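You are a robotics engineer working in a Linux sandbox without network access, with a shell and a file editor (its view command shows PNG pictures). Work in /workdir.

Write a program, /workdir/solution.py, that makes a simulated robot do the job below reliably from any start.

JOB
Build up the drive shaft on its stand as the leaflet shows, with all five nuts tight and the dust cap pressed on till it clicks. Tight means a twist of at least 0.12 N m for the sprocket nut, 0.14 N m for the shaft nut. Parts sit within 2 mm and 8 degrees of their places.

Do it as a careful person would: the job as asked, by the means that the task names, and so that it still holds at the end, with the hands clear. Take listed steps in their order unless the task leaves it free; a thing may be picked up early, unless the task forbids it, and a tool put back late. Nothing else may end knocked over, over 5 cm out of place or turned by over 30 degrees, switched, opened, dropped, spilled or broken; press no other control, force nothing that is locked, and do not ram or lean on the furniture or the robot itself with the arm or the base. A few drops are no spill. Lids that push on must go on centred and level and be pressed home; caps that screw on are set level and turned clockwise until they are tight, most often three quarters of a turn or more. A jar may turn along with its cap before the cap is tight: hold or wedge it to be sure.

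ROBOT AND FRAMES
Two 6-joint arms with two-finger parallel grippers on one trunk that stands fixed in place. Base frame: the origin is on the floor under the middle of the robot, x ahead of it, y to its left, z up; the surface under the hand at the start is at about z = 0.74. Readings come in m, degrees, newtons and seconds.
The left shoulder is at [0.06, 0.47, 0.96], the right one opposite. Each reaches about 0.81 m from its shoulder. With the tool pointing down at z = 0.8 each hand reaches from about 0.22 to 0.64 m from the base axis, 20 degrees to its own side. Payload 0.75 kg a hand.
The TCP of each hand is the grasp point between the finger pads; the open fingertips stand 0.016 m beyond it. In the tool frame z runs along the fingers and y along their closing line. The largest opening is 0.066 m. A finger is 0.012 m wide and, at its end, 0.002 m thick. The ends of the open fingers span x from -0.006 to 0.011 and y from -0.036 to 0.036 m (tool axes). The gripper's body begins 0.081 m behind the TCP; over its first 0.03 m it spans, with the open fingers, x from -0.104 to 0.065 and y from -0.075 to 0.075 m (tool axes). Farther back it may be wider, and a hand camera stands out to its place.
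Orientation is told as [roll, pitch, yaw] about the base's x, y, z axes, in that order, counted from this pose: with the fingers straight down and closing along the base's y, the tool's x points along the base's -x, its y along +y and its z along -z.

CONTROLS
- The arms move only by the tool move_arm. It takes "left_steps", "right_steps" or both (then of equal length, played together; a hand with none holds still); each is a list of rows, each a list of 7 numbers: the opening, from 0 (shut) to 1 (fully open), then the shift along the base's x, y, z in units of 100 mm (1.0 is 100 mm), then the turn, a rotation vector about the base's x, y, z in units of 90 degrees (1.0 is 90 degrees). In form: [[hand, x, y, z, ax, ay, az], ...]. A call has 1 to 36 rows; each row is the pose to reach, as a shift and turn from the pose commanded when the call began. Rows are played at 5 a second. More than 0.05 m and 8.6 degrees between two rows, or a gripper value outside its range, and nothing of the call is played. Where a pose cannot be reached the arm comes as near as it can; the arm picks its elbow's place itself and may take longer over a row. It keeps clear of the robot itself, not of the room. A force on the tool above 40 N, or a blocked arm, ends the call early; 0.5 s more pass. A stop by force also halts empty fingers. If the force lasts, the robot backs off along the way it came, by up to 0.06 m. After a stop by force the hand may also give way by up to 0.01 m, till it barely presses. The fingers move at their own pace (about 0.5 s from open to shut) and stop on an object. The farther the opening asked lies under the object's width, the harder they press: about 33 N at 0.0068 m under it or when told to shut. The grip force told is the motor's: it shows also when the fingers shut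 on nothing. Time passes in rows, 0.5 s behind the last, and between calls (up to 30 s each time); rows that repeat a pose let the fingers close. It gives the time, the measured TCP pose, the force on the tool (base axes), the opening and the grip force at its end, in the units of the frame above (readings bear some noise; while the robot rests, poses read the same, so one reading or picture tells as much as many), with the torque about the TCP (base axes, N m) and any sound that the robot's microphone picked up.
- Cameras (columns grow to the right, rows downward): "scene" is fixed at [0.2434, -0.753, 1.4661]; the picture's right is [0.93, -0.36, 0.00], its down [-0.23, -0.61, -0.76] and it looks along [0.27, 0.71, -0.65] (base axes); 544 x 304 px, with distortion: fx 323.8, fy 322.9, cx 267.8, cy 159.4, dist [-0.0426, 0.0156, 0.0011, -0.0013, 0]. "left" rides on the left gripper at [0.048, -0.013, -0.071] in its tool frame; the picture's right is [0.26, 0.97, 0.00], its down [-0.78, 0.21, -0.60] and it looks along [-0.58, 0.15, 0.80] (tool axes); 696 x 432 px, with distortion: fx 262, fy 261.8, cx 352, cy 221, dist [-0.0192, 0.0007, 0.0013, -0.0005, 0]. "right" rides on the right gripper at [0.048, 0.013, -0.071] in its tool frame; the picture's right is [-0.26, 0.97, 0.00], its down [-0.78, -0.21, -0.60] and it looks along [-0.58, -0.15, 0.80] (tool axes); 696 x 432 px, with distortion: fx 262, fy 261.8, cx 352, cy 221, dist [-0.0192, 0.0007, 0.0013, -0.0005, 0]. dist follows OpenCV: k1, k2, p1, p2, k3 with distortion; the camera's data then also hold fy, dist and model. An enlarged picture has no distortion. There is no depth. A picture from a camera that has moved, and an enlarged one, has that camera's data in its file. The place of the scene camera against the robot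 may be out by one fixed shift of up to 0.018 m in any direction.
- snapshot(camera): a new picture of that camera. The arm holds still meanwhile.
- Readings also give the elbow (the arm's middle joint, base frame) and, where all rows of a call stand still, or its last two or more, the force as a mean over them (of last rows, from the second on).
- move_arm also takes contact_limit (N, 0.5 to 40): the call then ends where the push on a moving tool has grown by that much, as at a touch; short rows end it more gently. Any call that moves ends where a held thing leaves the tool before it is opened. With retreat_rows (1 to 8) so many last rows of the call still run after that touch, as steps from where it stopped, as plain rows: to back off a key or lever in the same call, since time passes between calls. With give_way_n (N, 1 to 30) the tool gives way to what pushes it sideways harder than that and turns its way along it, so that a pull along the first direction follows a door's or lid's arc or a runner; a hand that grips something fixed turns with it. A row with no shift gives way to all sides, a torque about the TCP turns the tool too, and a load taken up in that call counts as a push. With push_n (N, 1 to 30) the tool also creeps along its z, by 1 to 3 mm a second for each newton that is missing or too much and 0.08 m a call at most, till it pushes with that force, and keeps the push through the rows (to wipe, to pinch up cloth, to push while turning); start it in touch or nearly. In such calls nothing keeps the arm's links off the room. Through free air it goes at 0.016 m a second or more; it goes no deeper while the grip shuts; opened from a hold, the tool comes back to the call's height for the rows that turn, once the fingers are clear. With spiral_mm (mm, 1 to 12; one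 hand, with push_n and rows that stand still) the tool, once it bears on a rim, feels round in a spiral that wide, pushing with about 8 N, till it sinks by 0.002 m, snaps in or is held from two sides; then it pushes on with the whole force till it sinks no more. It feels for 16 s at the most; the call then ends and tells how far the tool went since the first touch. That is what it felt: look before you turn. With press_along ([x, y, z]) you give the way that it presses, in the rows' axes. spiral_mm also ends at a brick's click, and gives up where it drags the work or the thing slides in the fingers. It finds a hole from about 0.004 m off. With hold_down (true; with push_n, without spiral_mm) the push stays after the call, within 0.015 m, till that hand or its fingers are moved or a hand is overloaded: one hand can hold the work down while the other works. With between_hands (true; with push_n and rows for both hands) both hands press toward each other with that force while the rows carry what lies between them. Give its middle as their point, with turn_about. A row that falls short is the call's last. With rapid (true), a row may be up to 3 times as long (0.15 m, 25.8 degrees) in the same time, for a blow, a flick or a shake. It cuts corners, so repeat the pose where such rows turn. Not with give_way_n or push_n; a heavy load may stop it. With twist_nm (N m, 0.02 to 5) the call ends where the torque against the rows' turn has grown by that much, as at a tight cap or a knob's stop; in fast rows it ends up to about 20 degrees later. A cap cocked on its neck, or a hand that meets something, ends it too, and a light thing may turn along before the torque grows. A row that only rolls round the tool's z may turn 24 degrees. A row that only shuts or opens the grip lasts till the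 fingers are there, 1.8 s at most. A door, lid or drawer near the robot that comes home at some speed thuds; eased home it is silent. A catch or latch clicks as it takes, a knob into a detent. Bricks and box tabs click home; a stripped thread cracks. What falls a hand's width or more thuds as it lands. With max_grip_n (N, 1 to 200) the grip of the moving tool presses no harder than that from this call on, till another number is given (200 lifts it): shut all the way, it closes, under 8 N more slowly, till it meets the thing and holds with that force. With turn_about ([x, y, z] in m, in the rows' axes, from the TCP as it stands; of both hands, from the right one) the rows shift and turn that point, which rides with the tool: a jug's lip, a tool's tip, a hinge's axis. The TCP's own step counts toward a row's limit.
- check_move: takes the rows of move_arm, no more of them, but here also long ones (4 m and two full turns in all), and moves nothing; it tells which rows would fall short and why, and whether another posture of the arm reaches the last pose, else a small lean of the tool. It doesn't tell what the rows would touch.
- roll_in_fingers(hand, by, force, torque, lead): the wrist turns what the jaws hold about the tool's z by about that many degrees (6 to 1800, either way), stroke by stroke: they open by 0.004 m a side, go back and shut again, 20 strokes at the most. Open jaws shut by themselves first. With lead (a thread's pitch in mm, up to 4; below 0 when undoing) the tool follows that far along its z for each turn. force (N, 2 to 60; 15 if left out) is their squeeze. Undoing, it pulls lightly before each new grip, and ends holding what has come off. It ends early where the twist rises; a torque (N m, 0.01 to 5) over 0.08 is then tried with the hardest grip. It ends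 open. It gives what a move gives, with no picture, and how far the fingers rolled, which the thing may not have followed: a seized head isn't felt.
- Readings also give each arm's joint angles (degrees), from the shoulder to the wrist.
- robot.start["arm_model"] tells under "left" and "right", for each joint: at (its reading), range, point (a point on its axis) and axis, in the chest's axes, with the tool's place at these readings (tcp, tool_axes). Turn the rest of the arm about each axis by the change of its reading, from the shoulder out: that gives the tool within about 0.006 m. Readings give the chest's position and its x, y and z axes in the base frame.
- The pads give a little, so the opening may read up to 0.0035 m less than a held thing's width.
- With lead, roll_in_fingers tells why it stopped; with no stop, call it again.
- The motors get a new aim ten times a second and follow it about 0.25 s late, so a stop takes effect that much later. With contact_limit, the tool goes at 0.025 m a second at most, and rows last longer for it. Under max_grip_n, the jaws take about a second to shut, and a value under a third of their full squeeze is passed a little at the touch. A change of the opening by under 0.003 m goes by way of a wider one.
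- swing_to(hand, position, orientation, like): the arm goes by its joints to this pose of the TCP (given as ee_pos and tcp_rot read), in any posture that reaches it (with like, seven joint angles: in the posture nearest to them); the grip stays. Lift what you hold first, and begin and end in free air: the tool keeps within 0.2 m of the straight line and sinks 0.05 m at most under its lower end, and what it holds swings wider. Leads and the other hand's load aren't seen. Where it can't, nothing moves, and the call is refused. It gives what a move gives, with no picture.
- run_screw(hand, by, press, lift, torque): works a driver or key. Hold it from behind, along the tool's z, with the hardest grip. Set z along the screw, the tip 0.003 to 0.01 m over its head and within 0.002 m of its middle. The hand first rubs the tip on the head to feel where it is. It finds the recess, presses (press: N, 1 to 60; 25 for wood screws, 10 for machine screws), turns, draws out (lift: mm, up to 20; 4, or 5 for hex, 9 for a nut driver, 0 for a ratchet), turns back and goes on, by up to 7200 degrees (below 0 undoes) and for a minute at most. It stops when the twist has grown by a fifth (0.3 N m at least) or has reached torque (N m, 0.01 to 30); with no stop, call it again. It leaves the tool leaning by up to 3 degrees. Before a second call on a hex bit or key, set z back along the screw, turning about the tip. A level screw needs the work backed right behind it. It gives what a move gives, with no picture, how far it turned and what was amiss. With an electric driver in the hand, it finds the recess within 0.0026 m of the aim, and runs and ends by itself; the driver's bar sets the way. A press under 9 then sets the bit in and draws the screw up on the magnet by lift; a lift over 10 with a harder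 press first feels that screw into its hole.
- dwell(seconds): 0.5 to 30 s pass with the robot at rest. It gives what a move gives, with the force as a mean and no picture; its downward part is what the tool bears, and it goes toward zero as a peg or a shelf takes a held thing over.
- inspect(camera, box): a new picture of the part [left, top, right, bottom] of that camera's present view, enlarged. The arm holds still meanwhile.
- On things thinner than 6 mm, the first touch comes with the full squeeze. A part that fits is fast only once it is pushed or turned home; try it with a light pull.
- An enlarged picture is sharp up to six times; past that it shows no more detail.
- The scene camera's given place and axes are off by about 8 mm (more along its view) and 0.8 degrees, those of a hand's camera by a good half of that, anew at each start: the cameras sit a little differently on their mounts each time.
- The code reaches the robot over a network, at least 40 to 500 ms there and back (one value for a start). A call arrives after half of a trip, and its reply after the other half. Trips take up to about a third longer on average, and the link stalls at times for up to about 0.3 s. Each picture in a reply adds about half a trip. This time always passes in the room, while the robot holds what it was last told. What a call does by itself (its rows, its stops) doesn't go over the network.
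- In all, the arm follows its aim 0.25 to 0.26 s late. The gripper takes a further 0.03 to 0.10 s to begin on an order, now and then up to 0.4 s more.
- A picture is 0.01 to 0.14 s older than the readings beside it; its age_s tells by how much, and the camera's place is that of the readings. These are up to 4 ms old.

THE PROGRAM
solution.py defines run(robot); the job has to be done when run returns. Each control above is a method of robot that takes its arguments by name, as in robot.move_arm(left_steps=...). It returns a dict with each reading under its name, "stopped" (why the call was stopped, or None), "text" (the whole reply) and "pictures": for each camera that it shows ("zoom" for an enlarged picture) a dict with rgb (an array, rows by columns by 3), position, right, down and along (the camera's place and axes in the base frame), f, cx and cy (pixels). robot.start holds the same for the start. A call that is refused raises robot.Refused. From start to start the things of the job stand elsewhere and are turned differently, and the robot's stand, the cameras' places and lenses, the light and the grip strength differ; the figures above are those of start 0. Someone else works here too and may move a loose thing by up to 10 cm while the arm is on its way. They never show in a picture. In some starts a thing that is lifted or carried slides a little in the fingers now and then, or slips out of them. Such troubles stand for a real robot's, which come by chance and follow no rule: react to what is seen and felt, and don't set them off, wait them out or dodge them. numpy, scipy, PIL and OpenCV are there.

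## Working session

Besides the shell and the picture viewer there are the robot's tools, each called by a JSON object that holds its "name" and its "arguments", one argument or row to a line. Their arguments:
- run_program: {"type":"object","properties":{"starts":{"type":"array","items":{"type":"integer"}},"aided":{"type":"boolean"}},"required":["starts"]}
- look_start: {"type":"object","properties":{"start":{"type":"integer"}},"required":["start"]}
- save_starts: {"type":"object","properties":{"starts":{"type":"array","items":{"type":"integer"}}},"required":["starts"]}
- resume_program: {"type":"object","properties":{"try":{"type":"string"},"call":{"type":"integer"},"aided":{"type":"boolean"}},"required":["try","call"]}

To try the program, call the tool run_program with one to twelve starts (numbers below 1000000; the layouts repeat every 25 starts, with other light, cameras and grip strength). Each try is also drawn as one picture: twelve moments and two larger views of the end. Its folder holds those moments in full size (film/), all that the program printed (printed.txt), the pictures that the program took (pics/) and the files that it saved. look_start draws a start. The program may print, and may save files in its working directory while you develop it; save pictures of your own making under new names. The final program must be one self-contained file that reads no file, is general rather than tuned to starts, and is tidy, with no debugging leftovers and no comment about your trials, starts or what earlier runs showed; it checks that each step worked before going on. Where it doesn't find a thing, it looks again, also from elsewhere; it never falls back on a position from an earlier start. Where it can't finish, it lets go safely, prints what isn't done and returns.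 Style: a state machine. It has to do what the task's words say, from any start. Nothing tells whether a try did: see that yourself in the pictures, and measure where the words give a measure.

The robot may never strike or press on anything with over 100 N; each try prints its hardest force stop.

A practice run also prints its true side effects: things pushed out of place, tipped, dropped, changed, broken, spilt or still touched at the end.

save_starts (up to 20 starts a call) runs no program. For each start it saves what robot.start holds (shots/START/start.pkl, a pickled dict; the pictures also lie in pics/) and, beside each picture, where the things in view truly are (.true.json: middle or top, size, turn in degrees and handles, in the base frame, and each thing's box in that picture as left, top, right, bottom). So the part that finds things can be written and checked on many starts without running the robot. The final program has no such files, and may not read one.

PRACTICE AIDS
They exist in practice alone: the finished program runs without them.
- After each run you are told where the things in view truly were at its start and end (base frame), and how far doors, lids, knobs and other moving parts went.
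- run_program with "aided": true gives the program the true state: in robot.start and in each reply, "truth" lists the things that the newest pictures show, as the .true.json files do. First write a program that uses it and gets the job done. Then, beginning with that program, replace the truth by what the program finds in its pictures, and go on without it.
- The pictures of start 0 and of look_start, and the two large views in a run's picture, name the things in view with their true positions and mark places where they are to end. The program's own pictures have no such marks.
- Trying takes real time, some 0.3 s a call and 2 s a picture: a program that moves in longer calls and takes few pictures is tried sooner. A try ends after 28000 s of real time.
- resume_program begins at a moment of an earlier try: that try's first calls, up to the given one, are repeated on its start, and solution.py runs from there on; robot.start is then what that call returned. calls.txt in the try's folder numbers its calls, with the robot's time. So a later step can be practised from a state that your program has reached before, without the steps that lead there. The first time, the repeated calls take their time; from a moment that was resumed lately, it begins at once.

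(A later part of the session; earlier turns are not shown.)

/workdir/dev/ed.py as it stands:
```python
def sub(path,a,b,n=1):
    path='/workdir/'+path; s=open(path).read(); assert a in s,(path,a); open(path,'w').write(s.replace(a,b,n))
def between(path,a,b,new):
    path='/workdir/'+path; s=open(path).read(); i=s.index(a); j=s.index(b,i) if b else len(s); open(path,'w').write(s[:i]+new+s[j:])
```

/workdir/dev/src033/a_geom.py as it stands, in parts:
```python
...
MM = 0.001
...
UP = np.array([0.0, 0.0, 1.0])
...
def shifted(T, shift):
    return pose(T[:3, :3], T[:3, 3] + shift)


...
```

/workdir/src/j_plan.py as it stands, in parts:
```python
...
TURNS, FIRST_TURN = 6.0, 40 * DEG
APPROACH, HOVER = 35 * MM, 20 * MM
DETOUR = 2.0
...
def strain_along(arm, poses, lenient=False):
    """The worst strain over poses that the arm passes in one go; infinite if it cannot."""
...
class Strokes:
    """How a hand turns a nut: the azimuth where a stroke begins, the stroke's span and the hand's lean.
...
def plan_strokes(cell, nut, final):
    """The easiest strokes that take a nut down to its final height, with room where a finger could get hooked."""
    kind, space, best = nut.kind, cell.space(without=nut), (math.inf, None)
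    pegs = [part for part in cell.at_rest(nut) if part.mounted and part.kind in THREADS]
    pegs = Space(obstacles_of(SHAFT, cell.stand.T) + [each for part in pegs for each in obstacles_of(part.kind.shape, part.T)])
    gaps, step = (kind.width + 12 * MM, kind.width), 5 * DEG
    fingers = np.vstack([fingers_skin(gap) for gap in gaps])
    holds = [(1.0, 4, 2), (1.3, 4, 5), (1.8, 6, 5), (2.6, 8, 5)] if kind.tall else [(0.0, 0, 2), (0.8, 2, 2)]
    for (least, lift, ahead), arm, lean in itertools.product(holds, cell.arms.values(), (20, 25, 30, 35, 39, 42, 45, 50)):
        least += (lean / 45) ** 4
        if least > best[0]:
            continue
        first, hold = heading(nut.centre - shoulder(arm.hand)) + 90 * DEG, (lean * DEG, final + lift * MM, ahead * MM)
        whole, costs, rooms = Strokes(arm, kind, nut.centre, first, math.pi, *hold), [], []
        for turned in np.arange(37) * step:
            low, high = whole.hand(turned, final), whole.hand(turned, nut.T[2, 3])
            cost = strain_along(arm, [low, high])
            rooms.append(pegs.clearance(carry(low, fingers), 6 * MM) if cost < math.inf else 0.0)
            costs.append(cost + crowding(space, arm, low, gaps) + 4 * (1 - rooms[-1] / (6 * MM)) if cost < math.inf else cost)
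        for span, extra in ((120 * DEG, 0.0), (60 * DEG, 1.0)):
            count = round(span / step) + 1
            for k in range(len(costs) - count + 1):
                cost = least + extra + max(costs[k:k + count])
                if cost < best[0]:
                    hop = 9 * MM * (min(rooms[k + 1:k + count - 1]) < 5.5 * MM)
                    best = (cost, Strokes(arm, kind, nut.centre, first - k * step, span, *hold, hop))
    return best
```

```bash
cd /workdir && cat src/f_arm.py && cat src/o_mount.py
```

```text
# ----------------------------------------------------------------------------
# Driving an arm. Each joint sticks within a band, so its aim has to lead it
# ----------------------------------------------------------------------------

STICKING = np.array([0.15, 0.76, 0.37, 0.11, 0.14, 0.09]) * DEG
SAG = np.array([0, 1.7, 0, 0, 0, 0]) * DEG
JITTER = np.array([0.4 * MM] * 3 + [0.1 * DEG] * 3)
STIFFNESS = np.array([43, 265, 227, 78, 37, 10.4])
FULL_OPENING, SWAY = 66 * MM, 2.2 * MM
FINGERS = {side: finger_shape(side) for side in (-1, 1)}


class Trouble(Exception):
    """A step did not work; the state machine decides what comes next."""


class Stopped(Trouble):
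    """The robot ended a move early."""


class Leads:
    """How far the joints' aims have to lead the angles at which they are to rest: a Kalman filter.

    Its state holds the drift of the robot's own aim (shift and turn), each joint's sticking, and its further lag.
    """

    def __init__(self, hand):
        self.hand, self.state = hand, np.r_[-5 * MM * UP, np.zeros(3), STICKING, np.zeros(6)]
        self.doubt = np.diag(np.r_[8 * JITTER, 0.2 * STICKING, 0.3 * STICKING] ** 2)

    def terms(self, q, way):
        J = jacobian(self.hand, q)
        return np.c_[np.linalg.solve(J.T @ J + 1e-6 * np.eye(6), J.T), np.diag(way), np.eye(6)]

    def aim(self, q, way):
        return q + self.terms(q, way) @ self.state - SAG * math.sin(q[1] + ELBOW_SET)

    def age(self, jitters, travel=0.0):
        """Grows the doubt by so many calls' jitter, and by a move of the joints this long."""
        lag = STICKING * math.hypot(0.05, 0.43 * min(travel / (20 * DEG), 1))
        self.doubt += np.diag(np.r_[jitters * JITTER, np.zeros(6), lag] ** 2)

    def after_stop(self, q, moving):
        """The robot's own aim after a stop at q: a moving arm is told to stay where it is, and so loses its lead."""
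        lead = self.aim(q, np.zeros(6)) - q
        lost = jacobian(self.hand, q) @ lead
        self.age(12)
        self.doubt[:6, :6] += np.outer(lost, lost) / 4
        return q + lead * (0.1 if moving else 1.0)

    def learn(self, aim, q, way):
        """Takes in where the joints have come to rest in free air."""
        H, miss = self.terms(q, way), np.clip(aim - self.aim(q, way), -3 * DEG, 3 * DEG)
        noise = (H[:, :6] * JITTER ** 2) @ H[:, :6].T \
            + np.diag((0.05 * DEG) ** 2 + (STICKING * np.where(np.abs(way) == 1, 0.08, 0.6)) ** 2)
        if miss @ np.linalg.solve(H @ self.doubt @ H.T + noise, miss) > 30:
            self.age(5)
        gain = np.linalg.solve(H @ self.doubt @ H.T + noise, H @ self.doubt).T
        self.state, self.doubt = self.state + gain @ miss, self.doubt - gain @ H @ self.doubt


class Arm:
    def __init__(self, robot, hand):
        self.robot, self.hand, self.model = robot, hand, ArmModel(hand)
        self.mount = self.told_mount = nominal_mount(hand)
        self.first_picture = robot.start["pictures"][hand]
        self.sounds, self.strength = [], 33.0
        self.note(robot.start)
        self.aim, self.way, self.leads = self.q.copy(), np.zeros(6), Leads(hand)
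        self.opening = 1.0
        self.held, self.hold = None, None

    def note(self, reply):
        self.reply, self.q = reply, read_joints(reply, self.hand)
        self.refine(read_hand(reply, self.hand))
        self.gap = reply[self.hand + "_finger_gap"]
        self.squeeze = reply[self.hand + "_grasp_force"]
        self.force = np.array(reply.get(self.hand + "_mean force", reply[self.hand + "_ft_force"]))
        self.torque = np.array(reply[self.hand + "_wrist_torque"])
        self.sounds += [str(reply["heard"])] if reply.get("heard") else []

    def refine(self, told):
        """The joint angles are told coarsely; a told pose of the hand gives them more finely."""
        J = jacobian(self.hand, self.q) * np.array([1, 1, 1, 0.3, 0.3, 0.3])[:, None]
        miss = difference(told, chain(self.hand, self.q)[0]) * [1, 1, 1, 0.3, 0.3, 0.3]
        self.q = self.q + np.linalg.solve(J.T @ J + 1e-5 * np.eye(6), J.T @ miss)

    @property
    def T(self):
        return self.model.hand_at(self.q)

    def joints_for(self, T):
        q = self.model.joints_for(T)
        if q is None:
            raise Trouble(f"the {self.hand} arm cannot reach {T[:3, 3].round(3)}")
        return q

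    def send(self, aims, rapid=False):
        """Plays joint aims as rows."""
        steps, last = [], self.aim
        for aim in aims:
            size = difference(self.tool_pose(aim), self.tool_pose(last)) / (3 if rapid else 1)
            count = math.ceil(max(norm(size[:3]) / 0.046, norm(size[3:]) / (8.2 * DEG), 1))
            steps += [last + (aim - last) * (k + 1) / count for k in range(count)]
            last = aim
        for first in range(0, len(steps), 36):
            origin, part, before = self.tool_pose(self.aim), steps[first:first + 36], self.q
            rows = [[float(self.opening), *(difference(self.tool_pose(aim), origin) * ([10] * 3 + [2 / math.pi] * 3))]
                    for aim in part]
            self.note(self.robot.move_arm(**{self.hand + "_steps": rows, **({"rapid": True} if rapid else {})}))
            self.leads.age(0.66, np.abs(part[-1] - self.aim).max())
            self.aim = part[-1]
            reason = self.reply["stopped"] or next((name for name in self.reply if "out of reach" in name), None)
            if reason:
                self.way = np.zeros(6)
                self.aim = self.leads.after_stop(self.q, self.reply["stopped"] and np.abs(self.q - before).max() > 0.3 * DEG)
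                raise Stopped(f"the {self.hand} arm was stopped: {reason}")

    def tool_pose(self, q):
        return chain(self.hand, q)[0] @ inv(TCP_TO_HAND)

    def follow(self, path, learn=True, sway=0.0, gap=None, rapid=False):
        """Moves through these joint angles, one a row, after taking the fingers to gap if that is given.

        With sway the wrist rocks the fingertips to and fro by so much.
        """
        path, start, before, aims = np.array(path), self.q, self.way.copy(), []
        rocking = np.r_[np.zeros(3), np.linalg.lstsq(jacobian(self.hand, start)[3:, 3:], self.T[:3, 1], 0.02)[0]] / WRIST
        if gap is not None:
            self.opening, aims = gap / FULL_OPENING, [self.aim]
        for k, q in enumerate(path):
            ahead = path[min(k + (0 if rapid else 2), len(path) - 1)] - (path[k - 1] if k else start)
            self.way = np.where(np.abs(ahead) > 0.025 * DEG, np.sign(ahead), self.way)
            if k == 0 and (self.way != before)[:3].any() and np.abs(path[-1] - start).max() < 15 * DEG:
                aims.append(self.leads.aim(start, 0.8 * self.way))
            aims.append(self.leads.aim(q, self.way) - sway * rocking * (-1) ** ((len(path) - k) // 2))
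        self.way = np.where(np.abs(path[-1] - start) > 0.025 * DEG, self.way, 0.5 * self.way)
        aims[-1] = self.leads.aim(path[-1], self.way)
        self.send(aims, rapid)
        if learn:
            self.learn()

    def learn(self):
        self.leads.learn(self.aim, self.q, self.way)

    def straight(self, T, pace):
        """The joint angles along a straight way to T, gentle at both ends; pace is the longest step."""
        start, step = self.T, difference(T, self.T)
        shares = eased(max(norm(step[:3]) / pace, norm(step[3:]) / (6.5 * DEG)))
        return [self.joints_for(nudged(start, share * step)) for share in shares]

    def sweep(self, corners):
        """The joint angles along turns of all joints from corner to corner."""
        path, start = [], self.q
        for q in corners:
            size = difference(chain(self.hand, q)[0], chain(self.hand, start)[0])
            rows = max(norm(size[:3]) / 0.04, norm(size[3:]) / (8 * DEG), np.abs(q - start).max() / (12 * DEG))
            path += [start + share * (q - start) for share in eased(rows)]
            start = q
        return path

    def move(self, T, pace=0.012, learn=True):
        self.follow(self.straight(T, pace), learn)

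    def descend(self, T):
        """Moves down to T through what should be free air; tells whether it was."""
        leads = copy.deepcopy(self.leads)
        for leeway in (5.5 * MM, 3.5 * MM):
            self.move(T)
            note("descend", self.above(T) * 1e3, self.force) if self.above(T) > leeway or leeway < 4 * MM else 0  # dev
            if self.above(T) < leeway:
                return True
        self.leads = leads
        return False

    def thread(self, guide, by, rows):
        """Moves up or down the vertical through the pose guide, with a rocking wrist; returns how far it got."""
        was = self.above(guide)
        self.follow([self.joints_for(shifted(guide, (was + by * (k + 1) / rows) * UP)) for k in range(rows)], False, SWAY)
        return self.above(guide) - was

    def above(self, T):
        return self.T[2, 3] - T[2, 3]

    def settle(self, T, within, askew=0.6 * DEG):
        """Corrects till the hand rests near T, mostly by the joints that stick least.

        within gives the leeway in mm: across the fingers, along their closing line and in height.
        """
        level = turn_z(math.pi / 2 - heading(T[:, 1]))
        weight = np.kron(np.eye(2), level) / np.r_[np.array(within) * MM, [askew] * 3][:, None]
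        for _ in range(6):
            miss = weight @ difference(T, self.T)
            if np.abs(miss).max() < 1:
                return
            J = weight @ jacobian(self.hand, self.q + self.model.zeros)
            options = []
            for held in ([], [1], [2], [1, 2]):
                free = [j for j in range(6) if j not in held]
                step = np.zeros(6)
                step[free] = np.linalg.solve(J[:, free].T @ J[:, free] + np.eye(len(free)) / (2 * DEG) ** 2,
                                             J[:, free].T @ miss)
                turning_back = sum(step[j] * self.way[j] < 0 for j in (1, 2))
                options.append((norm(miss - J @ step) ** 2 + 0.1 * len(free) + 0.25 * turning_back, step))
            self.follow([self.q + min(options, key=lambda option: option[0])[1]])

    def push(self, force, T):
        """Aims past T so that the soft joints bear down on what the hand touches with this force."""
        q = self.joints_for(T)
        strain = jacobian(self.hand, q + self.model.zeros)[2] * -force / STIFFNESS
        self.way = np.where(np.abs(strain) > 0.3 * DEG, np.sign(strain), self.way)
        aim = self.leads.aim(q, self.way) + strain
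        self.send([self.aim + share * (aim - self.aim) for share in (0.3, 0.7, 1, 1, 1)])

    def set_gap(self, gap):
        self.opening = np.clip(gap / FULL_OPENING, 0, 1)
        self.send([self.aim] * 2)

    def correct(self, seeming):
        """Shifts the arm's model so that what seemed this far out of its place is in it."""
        self.model = ArmModel(self.hand, self.model.errors - np.r_[np.zeros(6), seeming, np.zeros(9)])

    def fingers(self, frame, matched=False, gap=None):
        return [Body(shape, frame, pose(None, [0, side * (gap or self.gap) / 2, 0]), matched,
                     -0.2 * MM if matched else 0.5 * MM) for side, shape in FINGERS.items()]

    def window(self, T, centre, radius):
        """The camera's view with the hand at T, and the box in it that holds this sphere."""
        wide = View(self.first_picture, Frame(T), self.mount)
        middle = wide.project(centre)
        oblique = 1 + 0.6 * norm((middle - wide.centre) / wide.f) ** 2
        half = np.clip(radius * wide.scale_at(centre) * oblique / (wide.size[1] / 2), 1 / 6, 1) * wide.size / 2
        middle = np.clip(middle, half, wide.size - half)
        return wide, np.r_[middle - half, middle + half].round()

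    def look(self, centre=None, radius=None):
        """A picture from the hand's camera, enlarged about a sphere if one is given; its frame is the hand's."""
        if centre is None:
            reply = self.robot.snapshot(camera=self.hand)
            picture = dict(reply["pictures"][self.hand])
            picture.update(cx=picture["cx"] - 0.5, cy=picture["cy"] - 0.5)
        else:
            reply = self.robot.inspect(camera=self.hand, box=[int(x) for x in self.window(self.T, centre, radius)[1]])
            picture = reply["pictures"]["zoom"]
        self.sounds += [str(reply["heard"])] if reply.get("heard") else []
        self.refine(read_camera(picture) @ inv(self.told_mount))
        view = View(picture, Frame(self.T), self.mount)
        view.arm, view.q, view.fingers = self, self.q, self.fingers(view.frame)
        view.picture = picture  # dev
        return view

    def measure_mount(self):
        """Finds how the camera sits on the hand from the look of the fingers."""
        self.set_gap(0.6 * FULL_OPENING)
        view = self.look(self.T[:3, 3], 0.034)
        fingers = self.fingers(Frame(np.eye(4)), matched=True)
        view.offset, view.fingers, results = np.eye(4), [], []
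        for shift in itertools.product((-4 * MM, 4 * MM), repeat=3):
            view.frame = Frame(self.told_mount, 5 * MM, 0.35 * DEG)
            view.frame.T = shifted(self.told_mount, shift)
            fit([view], fingers, np.array([6, 4, 2, 1, 0.5]) * MM)
            results.append((np.mean([agreement([view], body, fingers)[0] for body in fingers]), view.frame.T))
        score, mount = max(results, key=lambda result: result[0])
        self.set_gap(FULL_OPENING)
        if score > 0.45:
            self.mount = mount
        return score > 0.45


def eased(rows):
    """Shares of a way, one a row, for so many full steps and a gentle start and end."""
    count = max(1, math.ceil(rows + min(rows, 2.0) * 0.75))
    speeds = np.minimum(np.minimum(np.arange(count), np.arange(count)[::-1]) + 1.0, 2.5)
    return np.cumsum(speeds) / speeds.sum()


def hand_pose(place, azimuth, lean=0.0):
    """The fingers point down, leaned out toward azimuth, and close across that direction."""
    return pose(turn_z(azimuth) @ turn_y(-lean) @ TOOL_DOWN, place)


def viewing_pose(arm, target, azimuth, dip, distance, roll=0.0, raised=0.0):
    """A pose of the hand whose camera sees target from this direction, raised above the picture's middle."""
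    R = hand_pose(target, azimuth, 55 * DEG - dip + raised)[:3, :3] @ turn_z(roll)
    eye = target - distance * (along(azimuth) * math.cos(dip) - UP * math.sin(dip))
    return pose(R, eye - R @ arm.mount[:3, 3])


# ----------------------------------------------------------------------------
# Mounting a part on the stand
# ----------------------------------------------------------------------------

# What is tried in turn when a part stalls: a shift toward the shoulder and one aside (mm), and a twist (degrees)
NUDGES = [(0.7, 0, 0), (1.6, 0, 3), (0.7, 1.2, -3), (0.7, -1.2, 6), (-0.7, 0, -6)]


class Caught(Trouble):
    """A part has come to rest on an edge above its seat."""


def fit_group(view, group, hiding, centre, shift, spins):
    """Fits shapes that move as one and stay level (shape, pose, matched): the agreement and their displacement."""
    results = []
    for spin in spins:
        frame = Frame(pose(None, centre), shift, 0.1 * DEG, 6 * DEG, 0.7 * MM)
        frame.T = frame.T @ pose(turn_z(spin * DEG))
        bodies = [Body(shape, frame, shifted(T, -centre), matched) for shape, T, matched in group] + hiding
        fit([view], bodies, np.geomspace(2 * shift, 0.6 * MM, 7))
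        marks = np.array([agreement([view], body, bodies, 0.3 * MM) for body in bodies if body.matched])
        results.append((marks.prod(1).sum() / (marks[:, 1].sum() + 5), frame.T @ pose(None, -centre)))
    return max(results, key=lambda result: result[0])


def move_stand(cell, shift, spin, parts):
    """Notes that the stand has slid, and that these parts have turned about its axis."""
    for part in cell.parts:
        if part.mounted:
            part.T = shifted(turned_about(part.T, cell.stand.point(0), spin * UP * (part in parts)), shift)
    cell.stand.T = shifted(cell.stand.T, shift)


def sight_stack(cell, arm, view, part):
    """Fits a view to the shaft and all that is on it but one part; tells whether they were seen.

    A small shift is put down to the arm, a large one to the stand, and a turn to the play of the hub.
    """
    def fitted(matched, start, doubt, spins):
        group = [(SHAFT, start @ cell.stand.T, not hub)] \
            + [(each.kind.shape, start @ each.T, each in matched) for each in stack if each is not part]
        mark, further = fit_group(view, group, hiding, centre, doubt, spins)
        note("stack", mark, (carry(further, centre) - centre) * 1e3, heading(further[:, 0]) / DEG)  # dev
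        return mark, further @ start

    stack, hub = [each for each in cell.parts if each.mounted], hub_under(cell, part.kind)
    sprocket, centre = cell.mounted(SPROCKET), hub.centre if hub else cell.stand.point(0.16)
    marks = [hub, sprocket] if hub else [each for each in stack if not each.kind.period]
    hiding = [Body(part.kind.shape, Frame(arm.T @ arm.hold if arm.held else part.T), None, False, 1.5 * MM)]
    for doubt in (1.5 * MM, 5 * MM):
        score, moved = fitted(marks, np.eye(4), doubt, (0, -5, 5) if hub else (0,))
        show("stack", view, hub.kind if hub else part.kind, moved @ hub.T if hub else hiding[0].T, score + 0.1)  # dev
        if score > SEEN and abs(moved[2, 3]) < 3.5 * MM:
            break
    else:
        return False
    if sprocket:
        score, finer = fitted([hub], moved, 0.5 * MM, (0,))
        moved = finer if score > RECOGNISED else moved
    shift = carry(moved, centre) - centre
    slid = shift * [1, 1, 0] * (norm(shift[:2]) > 3 * MM)
    move_stand(cell, slid, heading(moved[:, 0]),
               [each for each in stack if each is hub or each.kind in (SPROCKET, SPROCKET_NUT)])
    arm.correct(shift - slid)
    view.frame.T = arm.T
    return True


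def sight_seat(cell, arm, seat, part):
    view = arm.look(seat.T[:3, 3] + (seat.mouth + 6 * MM * (not seat.hub)) * UP, (50 if seat.hub else 35) * MM)
    return sight_stack(cell, arm, view, part)


def refit_stand(cell, view):
    """How the stand has moved by this view, and how well the view bears that out."""
    stand, best = cell.stand, (0.0, np.eye(4))
    group = [(PLATE, stand.T, True), (SHAFT, stand.T, False)] \
        + [(part.kind.shape, part.T, False) for part in cell.parts if part.mounted]
    hiding = [Body(part.kind.shape, Frame(part.T), None, False) for part in cell.at_rest() if not part.mounted]
    spotted = spot_plate(view, range(-60, 61, 6)) @ inv(stand.T)
    for start, shift, spins in ((np.eye(4), 2 * MM, (0,)), (np.eye(4), 12 * MM, (0, -10, 10)), (spotted, 8 * MM, (0, -8, 8))):
        score, further = fit_group(view, [(shape, start @ T, matched) for shape, T, matched in group], hiding,
                                   carry(start, stand.point(0)), shift, spins)
        best = max(best, (score, further @ start), key=lambda result: result[0])
    return best


def find_stand_again(cell, arm):
    """Looks at the stand from the side and notes whether it has moved."""
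    stand, space = cell.stand, cell.space()
    for gauging in GAUGING:
        T = gauging_pose(arm, stand, *gauging)
        q = arm.model.joints_for(T)
        if q is None or min(space.room(arm, q, arm.gap)) < 0.03:
            continue
        cell.travel(arm, T)
        score, moved = refit_stand(cell, arm.look(stand.point(0.07), 0.125))
        shift, spin = (carry(moved, stand.point(0)) - stand.point(0)) * [1, 1, 0], heading(moved[:, 0])
        note("stand again", score, shift * 1e3, spin / DEG)  # dev
        if score > SEEN:
            if norm(shift) > 3.5 * MM or abs(spin) > 2.5 * DEG:
                move_stand(cell, shift, spin, [part for part in cell.parts if part.mounted])
                stand.T = stand.T @ pose(turn_z(spin))
            return


def biased(arm, hand, inward, aside=0.0):
    """The hand's pose shifted by so many mm. A part that bears outward on the shaft locks as it is pushed down."""
    way = unit((shoulder(arm.hand) - hand[:3, 3]) * [1, 1, 0])
    return shifted(hand, (inward * way + aside * np.cross(UP, way)) * MM)


def bring_over(arm, seat, T):
    """Takes the held part down to just above where its way to T gets narrow."""
    guide = biased(arm, T @ inv(arm.hold), *NUDGES[0][:2])
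    for height in (seat.rise, seat.mouth) if seat.rise > seat.mouth + 10 * MM else (seat.mouth,):
        over = shifted(guide, (height + 4.5 * MM) * UP)
        if not arm.descend(over):
            raise Caught(f"the {seat.kind.name} has struck the shaft")
        note("free", difference(arm.T, over) * U)  # dev
        arm.settle(over, (1.5, 1.5, 2.5))


def lower(arm, seat, T, drop):
    """Works the held part down to drop above T, step by step; returns the hand's pose at T as it ends up turned."""
    goal, stalls = T @ inv(arm.hold), 0
    while arm.above(goal) > drop + 2 * MM:
        height, (inward, aside, twist) = arm.above(goal), NUDGES[stalls]
        near = height > seat.mouth - 10 * MM
        if near and seat.keyed:
            goal = turned_about(T @ inv(arm.hold), T[:3, 3], twist * DEG * UP)
        step = min(max(height - seat.mouth + 5 * MM, 6.5 * MM) if near else 20 * MM,
                   height - drop + (0.5 if drop else 2.5) * MM)
        made = -arm.thread(biased(arm, goal, inward, aside), -step, 6)
        note("lower", stalls, (height - seat.mouth) * 1e3, step * 1e3, made * 1e3, (height - made - drop) * 1e3, difference(arm.T, goal)[:2] * 1e3, arm.force)  # dev
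        if made < min(1.5 * MM, step / 2):
            if height - made < min(drop + 3.5 * MM, seat.mouth - 1.2 * MM):
                break
            stalls += 1
            if stalls == len(NUDGES):
                raise Caught(f"the {seat.kind.name} sticks on its way down")
    return goal


def lift_off(cell, arm):
    """Works the held part up and off the shaft; tells whether it came free."""
    guide, stalls = biased(arm, arm.T, -NUDGES[0][0]), 0
    while stalls < 3 and (arm.T @ arm.hold)[2, 3] < cell.stand.point(SHAFT_TIP + 4 * MM)[2]:
        made = arm.thread(guide, 14 * MM, 6)
        note("lift", made * 1e3, arm.force)  # dev
        stalls += made < 2 * MM
    return stalls < 3


def start_thread(arm, seat, goal):
    """Presses the held nut lightly onto its thread and gives it its first turn."""
    pressed = shifted(goal, -6 * MM * UP)
    arm.move(pressed, 0.004, learn=False)
    note("pressed", difference(arm.T, goal) * U, arm.force)  # dev
    if arm.above(goal) > 2.3 * MM:
        raise Caught(f"the {seat.kind.name} does not meet its thread")
    arm.held.mounted, arm.held = True, None
    turns = [turned_about(pressed, seat.T[:3, 3], -share * seat.twist * UP) for share in eased(seat.twist / (7 * DEG))]
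    arm.follow([arm.joints_for(T) for T in turns], learn=False)
    note("turned", difference(arm.T, turns[-1]) * U, arm.force, arm.torque)  # dev
    arm.move(arm.T, learn=False)


def press_cap(arm, goal):
    """Pushes the held cap home; it tells that it is there by its click."""
    for force in (6, 10, 14, 19):
        if not clicked(arm):
            arm.push(force, goal)
            note("push", force, difference(arm.T, goal) * U, arm.force, arm.sounds)  # dev
    arm.push(0, arm.T)
    if not clicked(arm):
        raise Caught("the dust cap does not click")


def clicked(arm):
    """Whether the last thing heard of the cap was that it went home."""
    words = [word for sound in arm.sounds for word in sound.replace(",", " ").split() if word in ("snap", "click", "pop")]
    return bool(words) and words[-1] != "pop"


def let_go(arm, kind):
    arm.held = None
    arm.set_gap(kind.width + (11 if kind.hexagonal else 8) * MM)
    back_off(arm)


def leave_below(arm):
    """Sets the held part down on whatever is below it."""
    guide = arm.T
    while arm.thread(guide, -10 * MM, 3) < -3 * MM and arm.T[2, 3] > TABLE_TOP:
        pass
    let_go(arm, arm.held.kind)


def back_off(arm):
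    """Draws the open fingers away from what they were at."""
    for by in (APPROACH, 0.6 * APPROACH, 0.3 * APPROACH):
        if arm.model.joints_for(withdrawn(arm.T, by)) is not None:
            return arm.move(withdrawn(arm.T, by))


def measure_mounted(cell, arm, part, rises=(), doubt=1 * MM):
    """Looks at a part on the stand and notes its pose; rises are other heights (mm) at which it may sit."""
    kind, on_wheel = part.kind, cell.mounted(SPROCKET) not in (None, part)
    view = arm.look(part.centre, max(kind.radius + 14 * MM, 40 * MM * on_wheel))
    if on_wheel:
        sight_stack(cell, arm, view, part)
    T = part.T
    found, score = best_fit(kind, [T], [shifted(T, rise * MM * UP) for rise in rises], view, cell.scenery(without=part),
                            doubt, 2.5 * DEG, 1.5 * MM, bool(kind.period))
    found, aside = unspun(found, T, kind.alike), norm((found - T)[:2, 3])
    note("mounted", score, difference(found, T) * U, (found[2, 3] - MAT_TOP) * 1e3, judge(cell, kind, found))  # dev
    show("mounted", view, kind, found, score)  # dev
    if score < SEEN or aside > 3.5 * doubt:
        raise Trouble(f"the {kind.name} is not seen on its seat")
    part.T = found if kind is SPROCKET_NUT or aside > 3.5 * MM else pose(found[:3, :3], [*T[:2, 3], found[2, 3]])
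```

```bash
cd /workdir && cat src/z_job.py && cat src/n_hands.py
```

```text
# ----------------------------------------------------------------------------
# The state machine: each state does one thing, checks it and names the next
# ----------------------------------------------------------------------------

class Job:
    SETBACKS, SEARCHES, TRIES = 16, 5, 3

    def __init__(self, robot):
        self.cell, self.troubles = Cell(robot), (Trouble, robot.Refused, ValueError, np.linalg.LinAlgError)
        self.unready, self.ungauged = list(self.cell.arms.values()), list(self.cell.arms.values())
        self.done, self.setbacks, self.searches, self.trouble = 0, 0, 0, None
        self.last_seen, self.fallen = None, False
        self.seat = self.take = self.staging = self.target = self.previewer = self.released = None
        self.tries = self.checks = self.looks = 0

    def run(self):
        state = self.calibrate
        while state:
            try:
                enter(self, state)  # dev
                state = state()
            except self.troubles as trouble:
                blame(trouble)  # dev
                self.trouble, self.setbacks = trouble, self.setbacks + 1
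                state = self.recover if self.setbacks <= self.SETBACKS else self.finish

    @property
    def arm(self):
        return self.take.arm

    @property
    def part(self):
        return self.take.part

    def calibrate(self):
        """Measures the cameras' mounts and the arms' errors, and finds the stand."""
        while self.unready:
            ready_arm(self.unready[0])
            self.unready.pop(0)
        while self.ungauged:
            gauge_arm(self.cell, self.ungauged[0])
            self.ungauged.pop(0)
        return self.plan

    def search(self):
        """Looks for the parts whose places are not known: first near where one was lost, then all over the table."""
        cell, near, self.last_seen, self.searches = self.cell, self.last_seen, None, self.searches + 1
        spots = table_spots(cell) if near is None else table_spots(cell, near, 0.14)
        find_parts(cell, survey(cell, spots, self.searches - 1), spots, self.fallen or self.searches > 2)
        return self.plan

    def plan(self):
        """Chooses the next part to take, and how."""
        cell, self.take = self.cell, None
        if self.done == len(LEAFLET):
            return self.finish
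        self.seat, missing = Seat(cell, *LEAFLET[self.done]), cell.missing()
        at_hand = any(part.kind is self.seat.kind and not part.mounted for part in cell.parts)
        if missing and self.searches < (3 if at_hand else self.SEARCHES):
            return self.search
        if not at_hand:
            self.trouble = Trouble(f"no {self.seat.kind.name} is to be found")
            return self.finish
        cost, self.take, *poses = plan_step(cell, self.seat)
        if self.take is None:
            part = next(part for part in cell.parts if part.kind is self.seat.kind and not part.mounted)
            raise Lost(part, False) if self.setbacks % 2 == 0 else Trouble(f"no arm gets at the {part.kind.name}")
        self.staging, self.tries, self.checks = poses if poses[0] is not None else None, 0, 0
        note("plan", self.part.kind.name, cost, self.arm.hand, self.take.lean / DEG, self.part.centre * 1e3, self.staging and self.staging[1][:3, 3] * 1e3)  # dev
        in_doubt = self.part.kind.wide or self.setbacks >= self.TRIES
        return self.preview if in_doubt and not self.staging and self.previewer is not self.arm else self.approach

    def preview(self):
        """Looks at the seat while the hand is empty and hides nothing."""
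        cell, arm, grip = self.cell, self.arm, self.take.grip
        self.previewer = arm
        if self.setbacks >= self.TRIES:
            find_stand_again(cell, arm)
        seat = Seat(cell, *LEAFLET[self.done])
        cell.travel(arm, withdrawn(shifted(seat.best(arm, grip)[1] @ grip, seat.mouth * UP)), FULL_OPENING)
        sight_seat(cell, arm, seat, self.part)
        return self.approach

    def approach(self):
        """Goes over the part and makes sure that it lies as planned for."""
        self.looks += 1
        if confirm_take(self.cell, self.take):
            return self.pick
        if self.looks > 4:
            raise Trouble(f"the {self.part.kind.name} looks different each time")
        return self.plan

    def pick(self):
        self.looks = 0
        take_up(self.cell, self.take)
        return self.stage if self.staging else self.carry

    def stage(self):
        """Puts the part down on the mat, to be taken anew."""
        poses, self.staging, self.previewer = self.staging, None, None
        put_down(self.cell, self.arm, self.seat, poses)
        return self.plan

    def carry(self):
        """Brings the part over its seat."""
        self.seat, self.tries = Seat(self.cell, *LEAFLET[self.done], lenient=True), self.tries + 1
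        cost, self.target, _ = self.seat.best(self.arm, inv(self.arm.hold))
        note("carry", cost)  # dev
        if cost == math.inf or self.part.kind is not self.seat.kind or self.tries > self.TRIES:
            return self.stage
        self.cell.travel(self.arm, shifted(self.target @ inv(self.arm.hold), (self.seat.rise + HOVER) * UP))
        return self.align

    def align(self):
        """Looks at the part and its seat once more, and takes the part down as far as it has room."""
        cell, arm, part = self.cell, self.arm, self.part
        if not measure_hold(cell, arm):
            raise Trouble(f"the {part.kind.name} is not seen in the fingers")
        if not part.kind.wide and not sight_seat(cell, arm, self.seat, part) and part.kind is SPROCKET_NUT:
            raise Trouble("the sprocket is not seen in its place")
        self.seat = Seat(cell, *LEAFLET[self.done], lenient=True)
        self.target = pose(self.target[:3, :3], self.seat.T[:3, 3])
        if self.seat.judge(arm, self.target @ inv(arm.hold))[0] == math.inf:
            raise Trouble(f"the {part.kind.name} has shifted in the fingers")
        bring_over(arm, self.seat, self.target)
        return self.mount

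    def mount(self):
        """Slides the part onto its seat, starts its thread or presses it home, and lets go."""
        arm, part, seat = self.arm, self.part, self.seat
        arm.sounds.clear()
        goal = lower(arm, seat, self.target, seat.judge(arm, self.target @ inv(arm.hold))[1])
        part.T = self.released = pose((goal @ arm.hold)[:3, :3], seat.T[:3, 3])
        if part.kind in THREADS:
            start_thread(arm, seat, goal)
        elif part.kind is CAP:
            press_cap(arm, goal)
        part.mounted = True
        let_go(arm, part.kind)
        return self.check

    def check(self):
        """Looks whether the part sits on its seat; if it is not seen at once, from farther off and where it was let go."""
        cell, arm, part = self.cell, self.arm, self.part
        self.checks += 1
        if self.checks > 4:
            raise Lost(part, True)
        if self.checks > 2:
            find_stand_again(cell, arm)
            self.seat = Seat(cell, *LEAFLET[self.done], lenient=True)
        if self.checks > 1 or cell.parked(arm):
            part.T = pose(part.T[:3, :3], [*self.seat.T[:2, 3], (self.seat.T if self.checks == 3 else self.released)[2, 3]])
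            place = pose(self.target[:3, :3], part.T[:3, 3])
            cell.travel(arm, withdrawn(place @ inv(arm.hold), APPROACH + 8 * MM * self.checks))
        heights = np.arange(self.seat.final, self.seat.T[2, 3] + min(self.seat.rise + 2 * MM, 21 * MM), 3.4 * MM)
        measure_mounted(cell, arm, part, (heights - part.T[2, 3]) / MM, (4 if part.kind.wide and self.checks > 1 else 1) * MM)
        self.checks, self.released = 0, part.T
        high = part.T[2, 3] - self.seat.T[2, 3]
        if high > (2.5 if part.kind in THREADS else 1.9) * MM or part.kind is CAP and not clicked(arm):
            self.trouble, self.setbacks = Trouble(f"the {part.kind.name} does not reach its seat"), self.setbacks + 1
            return self.regrip if self.setbacks <= self.SETBACKS else self.finish
        return self.screw if part.kind in THREADS else self.advance

    def regrip(self):
        """Takes hold again of a part that has not reached its seat."""
        arm, part = self.arm, self.part
        place = pose(self.target[:3, :3], part.T[:3, 3])
        hand = place @ self.take.grip
        self.cell.travel(arm, withdrawn(hand), part.kind.width + 9 * MM)
        close_on(arm, part, hand, inv(unspun(place, part.T) if self.seat.keyed else place) @ hand)
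        self.tries = 0
        return self.mount

    def screw(self):
        try:
            screw_down(self.cell, self.part, self.seat.final)
        finally:
            self.released = self.part.T
        return self.advance

    def advance(self):
        """Books the step as done."""
        part, hub = self.part, self.seat.hub
        part.T = pose(turn_z(heading(part.T[:, 0])), [*part.T[:2, 3], self.seat.final])
        if hub and self.seat.keyed:
            hub.T = hub.T @ pose(turn_z(wrap(heading(part.T[:, 0]) - heading(hub.T[:, 0]), part.kind.period)))
        self.done, self.setbacks, self.searches, self.fallen, self.previewer = self.done + 1, 0, 0, False, None
        return self.plan

    def recover(self):
        """Gets the hands free after a trouble, and chooses where to go on."""
        cell, trouble = self.cell, self.trouble
        if self.ungauged:
            return self.calibrate
        if self.take and not self.part.mounted and not self.arm.held:
            self.part.shunned.append(self.take.hand)
        for arm in cell.arms.values():
            if arm.held and not grips(arm, arm.held.kind):
                arm.held.T = arm.T @ arm.hold
                trouble, arm.held = Lost(arm.held, True), None
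        if isinstance(trouble, Lost) and trouble.part in cell.parts:
            cell.parts.remove(trouble.part)
            cell.doubted.append(trouble.part)
            self.last_seen, self.fallen, self.searches, self.take = trouble.part.centre, trouble.fallen, 0, None
        for arm in cell.arms.values():
            held = arm.held
            get_clear(cell, arm)
            if held and held.mounted:
                self.released = held.T
        if self.take and self.arm.held:
            return self.carry
        return self.check if self.take and self.part.mounted else self.plan

    def finish(self):
        """Leaves nothing in the hands, draws both arms back and says what is left undone."""
        cell = self.cell
        for arm in sorted(cell.arms.values(), key=lambda arm: arm.held is None) if cell.board is not None else ():
            for attempt in range(4):
                try:
                    if attempt or self.done < len(LEAFLET):
                        get_clear(cell, arm)
                    if arm.held:
                        put_down(cell, arm, self.seat) if attempt < 2 else leave_below(arm)
                    cell.park(arm)
                    break
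                except self.troubles as trouble:
                    print(f"Trouble in clearing the {arm.hand} arm: {trouble}.")
        if self.done == len(LEAFLET):
            print("The drive shaft is built up, its five nuts are tight and the dust cap has clicked home.")
        else:
            print(f"Stopped, as {self.trouble}. Not done: {', '.join(step[0].name for step in LEAFLET[self.done:])}.")


def get_clear(cell, arm):
    """Lifts a held part off the stand or the mat, unless it sticks on the shaft; an empty hand opens and draws back."""
    if cell.parked(arm):
        return
    if arm.held:
        part, T = arm.held, arm.T @ arm.hold
        if norm((T[:3, 3] - cell.stand.point(0))[:2]) > 8 * MM:
            arm.move(shifted(arm.T, max(MAT_TOP + 0.04 - T[2, 3], 15 * MM) * UP), 0.01, learn=False)
        elif not lift_off(cell, arm):
            part.T, part.mounted = pose(T[:3, :3], cell.stand.point((arm.T @ arm.hold)[2, 3] - MAT_TOP)), True
            let_go(arm, part.kind)
        return
    if arm.squeeze > 3:
        arm.move(arm.T, learn=False)
        arm.set_gap(arm.gap + 9 * MM)
    if min(cell.space().room(arm, arm.q, arm.gap)) < 0.02:
        back_off(arm)


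def run(robot):
    Job(robot).run()


# ----------------------------------------------------------------------------
# Taking a part, holding it and putting it down on the mat
# ----------------------------------------------------------------------------

class Lost(Trouble):
    """A part is not where it was thought to be."""

    def __init__(self, part, fallen):
        super().__init__(f"the {part.kind.name} is not where it was")
        self.part, self.fallen = part, fallen


def grips(arm, kind):
    return kind.width - 4 * MM < arm.gap < kind.width_at(0.0) + 1.2 * MM


def confirm_take(cell, take):
    """Goes over the part and looks at it; tells whether it lies as the take was planned for."""
    arm, part, was = take.arm, take.part, take.part.T
    planned = take.crowding(cell.space(), lenient=True)
    cell.travel(arm, drawn_back(take.hand), take.gaps[0])
    view = arm.look(part.centre, part.kind.radius + 14 * MM)
    T, score = refit(cell, part, view)
    note("seen", score, difference(T @ part.kind.middle, was @ part.kind.middle) * U, judge(cell, part.kind, T))  # dev
    show("seen", view, part.kind, T, score)  # dev
    if score < SEEN:
        raise Lost(part, False)
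    part.T = T
    change = difference(T @ part.kind.middle, was @ part.kind.middle)
    return norm(change[:3]) < 4.5 * MM and norm(change[3:]) < 9 * DEG \
        and take.crowding(cell.space(), lenient=True) < planned + 1.5


def close_on(arm, part, hand, grip):
    """Brings the open fingers to their place at a part and closes them."""
    over = drawn_back(hand, min(carry(part.T, part.kind.skin)[:, 2].max() - hand[2, 3] + 8 * MM, 25 * MM))
    if arm.descend(over):
        note("over", difference(arm.T, over) * U)  # dev
        arm.settle(over, (1.5, 1.5, 3.0))
        arm.move(drawn_back(hand, 1 * MM), learn=False)
    note("down", difference(arm.T, hand) * U, arm.force)  # dev
    if arm.above(hand) > 5.5 * MM:
        raise Trouble(f"the fingers do not get down beside the {part.kind.name}")
    arm.settle(hand, (1.0, 2.0, 1.2))
    note("settled", difference(arm.T, hand) * U)  # dev
    arm.set_gap(part.kind.width - 12 * MM)
    note("closed", arm.gap * 1e3, arm.squeeze, difference(arm.T, hand) * U)  # dev
    if not grips(arm, part.kind):
        raise Trouble(f"the fingers have missed the {part.kind.name}")
    arm.held, arm.hold, arm.strength, part.mounted = part, inv(grip), arm.squeeze, False


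def take_up(cell, take):
    arm, hand = take.arm, take.hand
    close_on(arm, take.part, hand, take.grip)
    arm.move(drawn_back(hand))
    measure_hold(cell, arm, *[inv(take.approach)] * (take.width > take.part.kind.width_at(0.0)))


def measure_hold(cell, arm, *guesses):
    """Looks how the held part sits in the fingers; tells whether it was seen there."""
    kind = arm.held.kind
    if not grips(arm, kind):
        raise Trouble(f"the {kind.name} has slipped from the fingers")
    view = arm.look((arm.T @ arm.hold @ kind.middle)[:3, 3], kind.radius + 14 * MM)
    hand = view.frame.T
    T = hand @ arm.hold
    more = [turned_about(shifted(T, slid * MM * hand[:3, 2]), hand[:3, 3], swung * DEG * hand[:3, 1])
            for slid, swung in ((3, 0), (0, -13), (0, 13), (7, 0), (4, -25), (4, 25))]
    found, score = best_fit(kind, [T, *(hand @ hold for hold in guesses)], more, view, [],
                            1.8 * MM, 4 * DEG, None, kind.hexagonal)
    note("hold", score, difference(inv(hand) @ found @ kind.middle, arm.hold @ kind.middle) * U, arm.gap * 1e3, judge(cell, kind, found))  # dev
    show("hold", view, kind, found, score)  # dev
    if score > SEEN:
        arm.hold = inv(hand) @ (unspun(found, T) if kind.hexagonal else found)
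    return score > SEEN


def place_on_mat(cell, arm, seat):
    """Where the held part can be put down as it sits in the fingers: its pose when let go, and at rest."""
    part, space = arm.held, cell.space()
    take = Take(arm, part, np.eye(4), inv(arm.hold), arm.gap + 1 * MM, 4 * MM)
    options = [(cost + effort + 4 * lying, poses) for lying in (False, True)[:1 + part.kind.tall]
               for cost, spot in free_spots(cell, part, arm, seat) for effort, poses in stagings(space, take, spot, lying)]
    if not options:
        raise Trouble(f"there is no place to put the {part.kind.name} down")
    return min(options, key=lambda option: option[0])[1]


def put_down(cell, arm, seat, poses=None):
    """Leaves the held part on the mat, in the planned poses if the way it sits in the fingers allows."""
    def feasible():
        hand, gaps = poses[0] @ inv(arm.hold), (arm.gap + 9 * MM, arm.gap)
        return strain_along(arm, [hand, drawn_back(hand)], True) \
            + crowding(cell.space(), arm, shifted(hand, MM * UP), gaps, True) < math.inf

    part = arm.held
    poses = poses if poses and feasible() else place_on_mat(cell, arm, seat)
    cell.travel(arm, drawn_back(poses[0] @ inv(arm.hold)))
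    measure_hold(cell, arm)
    if not feasible():
        raise Trouble(f"the {part.kind.name} has shifted in the fingers")
    hand = poses[0] @ inv(arm.hold)
    if arm.descend(shifted(hand, 5 * MM * UP)):
        arm.move(hand, learn=False)
    note("set", difference(arm.T, hand) * U, arm.force)  # dev
    if arm.above(hand) > 14 * MM:
        raise Trouble(f"the {part.kind.name} does not get down to the mat")
    part.T, part.shunned, part.vetted = shifted(poses[1], (arm.T - hand)[:3, 3] * [1, 1, 0]), [], True
    arm.held = None
    arm.set_gap(arm.gap + 11 * MM)
    arm.move(drawn_back(hand))
```

```bash
cd /workdir && cat dev/ed.py && python3 - <<'E'
import sys; sys.path.insert(0,'dev')
from ed import *
sub('src/j_plan.py' if False else 'j_plan.py', """        whole, costs, rooms = Strokes(arm, kind, nut.centre, first, math.pi, *hold), [], []
""", """        whole, costs, rooms, hops = Strokes(arm, kind, nut.centre, first, math.pi, *hold), [], [], []
""")
E
grep -n "hops" src/j_plan.py
```

```text
def sub(path,a,b,n=1):
    path='/workdir/'+path; s=open(path).read(); assert a in s,(path,a); open(path,'w').write(s.replace(a,b,n))
def between(path,a,b,new):
    path='/workdir/'+path; s=open(path).read(); i=s.index(a); j=s.index(b,i) if b else len(s); open(path,'w').write(s[:i]+new+s[j:])Traceback (most recent call last):
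  File "<stdin>", line 3, in <module>
  File "/workdir/dev/ed.py", line 2, in sub
    path='/workdir/'+path; s=open(path).read(); assert a in s,(path,a); open(path,'w').write(s.replace(a,b,n))
                             ~~~~^^^^^^
FileNotFoundError: [Errno 2] No such file or directory: '/workdir/j_plan.py'
```

```bash
cd /workdir && python3 - <<'E'
import sys; sys.path.insert(0,'dev')
from ed import *
sub('src/j_plan.py', "costs, rooms, hops = Strokes(arm, kind, nut.centre, first, math.pi, *hold), [], [], []", "costs, rooms, raised = Strokes(arm, kind, nut.centre, first, math.pi, *hold), [], [], []") if 'hops' in open('src/j_plan.py').read() else sub('src/j_plan.py', "costs, rooms = Strokes(arm, kind, nut.centre, first, math.pi, *hold), [], []", "costs, rooms, raised = Strokes(arm, kind, nut.centre, first, math.pi, *hold), [], [], []")
sub('src/j_plan.py', """            rooms.append(pegs""", """            raised.append(strain_along(arm, [shifted(low, HOP * UP)]))
            rooms.append(pegs""")
between('src/j_plan.py', "                cost = least + extra + max(costs[k:k + count])", "    return best\0"[:-1] if False else None, """                close, reach = min(rooms[k + 1:k + count - 1]) < 5.5 * MM, max(raised[k:k + count])
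                cost = least + extra + max(costs[k:k + count]) + close * min(reach / 2, 3)
                if cost < best[0]:
                    hop = HOP * (close and reach < math.inf)
                    best = (cost, Strokes(arm, kind, nut.centre, first - k * step, span, *hold, hop))
    return best
""")
sub('src/j_plan.py', "APPROACH, HOVER = 35 * MM, 20 * MM", "APPROACH, HOVER, HOP = 35 * MM, 20 * MM, 9 * MM")
E
tail -32 src/j_plan.py; cat dev/env.py; ls dev; ls -d runs/03[3-5]*
```

```text
        return nut @ grip_pose(self.kind.floor, self.azimuth - turned, self.lean)


def plan_strokes(cell, nut, final):
    """The easiest strokes that take a nut down to its final height, with room where a finger could get hooked."""
    kind, space, best = nut.kind, cell.space(without=nut), (math.inf, None)
    pegs = [part for part in cell.at_rest(nut) if part.mounted and part.kind in THREADS]
    pegs = Space(obstacles_of(SHAFT, cell.stand.T) + [each for part in pegs for each in obstacles_of(part.kind.shape, part.T)])
    gaps, step = (kind.width + 12 * MM, kind.width), 5 * DEG
    fingers = np.vstack([fingers_skin(gap) for gap in gaps])
    holds = [(1.0, 4, 2), (1.3, 4, 5), (1.8, 6, 5), (2.6, 8, 5)] if kind.tall else [(0.0, 0, 2), (0.8, 2, 2)]
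    for (least, lift, ahead), arm, lean in itertools.product(holds, cell.arms.values(), (20, 25, 30, 35, 39, 42, 45, 50)):
        least += (lean / 45) ** 4
        if least > best[0]:
            continue
        first, hold = heading(nut.centre - shoulder(arm.hand)) + 90 * DEG, (lean * DEG, final + lift * MM, ahead * MM)
        whole, costs, rooms, raised = Strokes(arm, kind, nut.centre, first, math.pi, *hold), [], [], []
        for turned in np.arange(37) * step:
            low, high = whole.hand(turned, final), whole.hand(turned, nut.T[2, 3])
            cost = strain_along(arm, [low, high])
            raised.append(strain_along(arm, [shifted(low, HOP * UP)]))
            rooms.append(pegs.clearance(carry(low, fingers), 6 * MM) if cost < math.inf else 0.0)
            costs.append(cost + crowding(space, arm, low, gaps) + 4 * (1 - rooms[-1] / (6 * MM)) if cost < math.inf else cost)
        for span, extra in ((120 * DEG, 0.0), (60 * DEG, 1.0)):
            count = round(span / step) + 1
            for k in range(len(costs) - count + 1):
                close, reach = min(rooms[k + 1:k + count - 1]) < 5.5 * MM, max(raised[k:k + count])
                cost = least + extra + max(costs[k:k + count]) + close * min(reach / 2, 3)
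                if cost < best[0]:
                    hop = HOP * (close and reach < math.inf)
                    best = (cost, Strokes(arm, kind, nut.centre, first - k * step, span, *hold, hop))
    return best
import sys,os,glob,pickle,json,re
from PIL import Image
for f in sorted(glob.glob('/workdir/src/[a-z]_*.py')): exec(compile(open(f).read(),f,'exec'))
exec(compile(open('/workdir/dev/wrap.py').read(),'wrap','exec'))
KINDS={s[0].name:s[0] for s in LEAFLET}
QUIET=True
def note(*a):
    if not QUIET: print(' '.join(fmt(x) for x in a))
def show(*a): pass
def states(run,s): return records(f'/workdir/runs/{run}_start{s}/states.pkl')
def job_at(run,s,n,name=None):
    r=[r for r in states(run,s) if r[0]<=n and name in (None,r[1])][-1]; j=unpick(r[4],None); Dev.job=j; Dev.true_stand=r[3]; j.n=r[0]; return j
def log_of(run,s): return [(int(l.split()[0]),l.split()[2],l.strip()) for l in open(f'/workdir/runs/{run}_start{s}/log.txt') if re.match(r'\d+ \d+s ',l)]
def vecs(l): return [np.array(v.split(),float) for v in re.findall(r'\[([-\d. ]+)\]',l)]
def views_of(run,s): return records(f'/workdir/runs/{run}_start{s}/views.pkl')
def revive(job,d):
    c=job.cell; a=c.arms[d['hand']]; c.stand.T=d['stand']; c.parts=[Part(KINDS[n],T) for n,T,m in d['parts']]
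    for p,(n,T,m) in zip(c.parts,d['parts']): p.mounted=m
    for b in c.arms.values(): b.held=None
    a.held=None if d['held'] is None else c.parts[d['held']]; a.hold=d['hold']; a.q=d['q']; a.gap=d['gap']; Dev.truth=d['truth']; p=dict(d['pic'])
    v=View(p,Frame(d['T']),d['mount']) if 'rgb' in p else View(dict(p,rgb=np.array(Image.open(d['path']).convert('RGB'))),Frame(d['T']),d['mount'])
    v.arm,v.q,v.fingers,v.picture=a,d['q'],a.fingers(v.frame),p; return v
def overlay(view,bodies,hiding=(),sc=1):
    im=cv2.resize(view.rgb,None,fx=sc,fy=sc,interpolation=cv2.INTER_AREA); cols=[(255,0,255),(0,255,255),(255,255,0),(0,255,0),(255,128,0)]
    for k,b in enumerate(bodies):
        for p in visible_edges(view,b,[*bodies,*hiding])[1]: cv2.circle(im,tuple(int(round(x)) for x in ((p+0.5)*sc-0.5)*16),13,cols[k%5],-1,cv2.LINE_AA,4)
    return im
def sheet(ims,out='/tmp/m.png',W=1500,labels=None):
    x=y=rh=0;pos=[];w=0
    for i in ims:
        if x+i.shape[1]>W and x>0: x=0;y+=rh;rh=0
        pos.append((x,y)); x+=i.shape[1]; rh=max(rh,i.shape[0]); w=max(w,x)
    M=np.zeros((y+rh,w,3),np.uint8)
    for k,(i,(x,y)) in enumerate(zip(ims,pos)):
        M[y:y+i.shape[0],x:x+i.shape[1]]=i
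        if labels: cv2.putText(M,str(labels[k]),(x+3,y+14),0,0.5,(255,255,0),1,cv2.LINE_AA)
    Image.fromarray(M).save(out)
def views_of(run,s):
    base=f'/workdir/runs/{run}_start{s}'; V=records(base+'/views.pkl'); calls=[l.split()[-1] for l in open(base+'/calls.txt')]
    pics=[p for p in sorted(glob.glob(base+'/pics/*.png'),key=lambda p:int(os.path.basename(p).split('_')[0])) if not os.path.basename(p).startswith('000')]
    for d in V: d['path']=pics[sum(c in('inspect','snapshot') for c in calls[:d['n']])-1-max(0,sum(c in('inspect','snapshot') for c in calls)-len(pics))]
    return V
def view_at(run,s,n,tag=None):
    d=[d for d in views_of(run,s) if d['n']==n and tag in (None,d['tag'])][-1]; j=job_at(run,s,n); return j,d,revive(j,d)
def montage(items,sc=.7,W=1500):
    ims=[];labs=[]
    for run,s,n,tag in items:
        j,d,v=view_at(run,s,n,tag); ims.append(overlay(v,[Body(KINDS[d['kind']].shape,Frame(d['found']))],[],sc)[::-1,::-1].copy()); labs.append(f"{s}/{n} {d['tag']} {d['score']:.2f}")
    sheet(ims,labels=labs,W=W)
a1.py
a2.py
a3.py
a4.py
base.py
base0.py
calib.py
crop.py
data.py
ed.py
env.py
found25.pkl
found26.pkl
found27.pkl
found29.pkl
found30.pkl
found31.pkl
found32.pkl
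found33.pkl
found34.pkl
found35.pkl
found36.pkl
gcal.py
lab.py
lg.sh
m7.py
mk.sh
mock.py
mon.sh
p34.py
plot.py
src030
src033
t1.py
t10.py
t11.py
t12.py
t13.py
t14.py
t15.py
t16.py
t17.py
t18.py
t19.py
t20.py
t21.py
t22.py
t9.py
tools.py
truthparts.py
wrap.py
x1.py
x10.py
x11.py
x12.py
x13.py
x14.py
x15.py
x16.py
x17.py
x18.py
x2.py
x3.py
x4.py
x5.py
x6.py
x7.py
x8.py
x9.py
runs/033_start75
runs/033_start76
runs/033_start77
runs/033_start78
runs/033_start79
runs/033_start80
runs/033_start81
runs/033_start82
runs/033_start83
runs/033_start84
runs/033_start85
runs/033_start86
runs/034_start75
runs/035_start100
runs/035_start101
runs/035_start102
runs/035_start103
runs/035_start104
runs/035_start105
runs/035_start106
runs/035_start107
runs/035_start108
runs/035_start109
runs/035_start110
runs/035_start111
```

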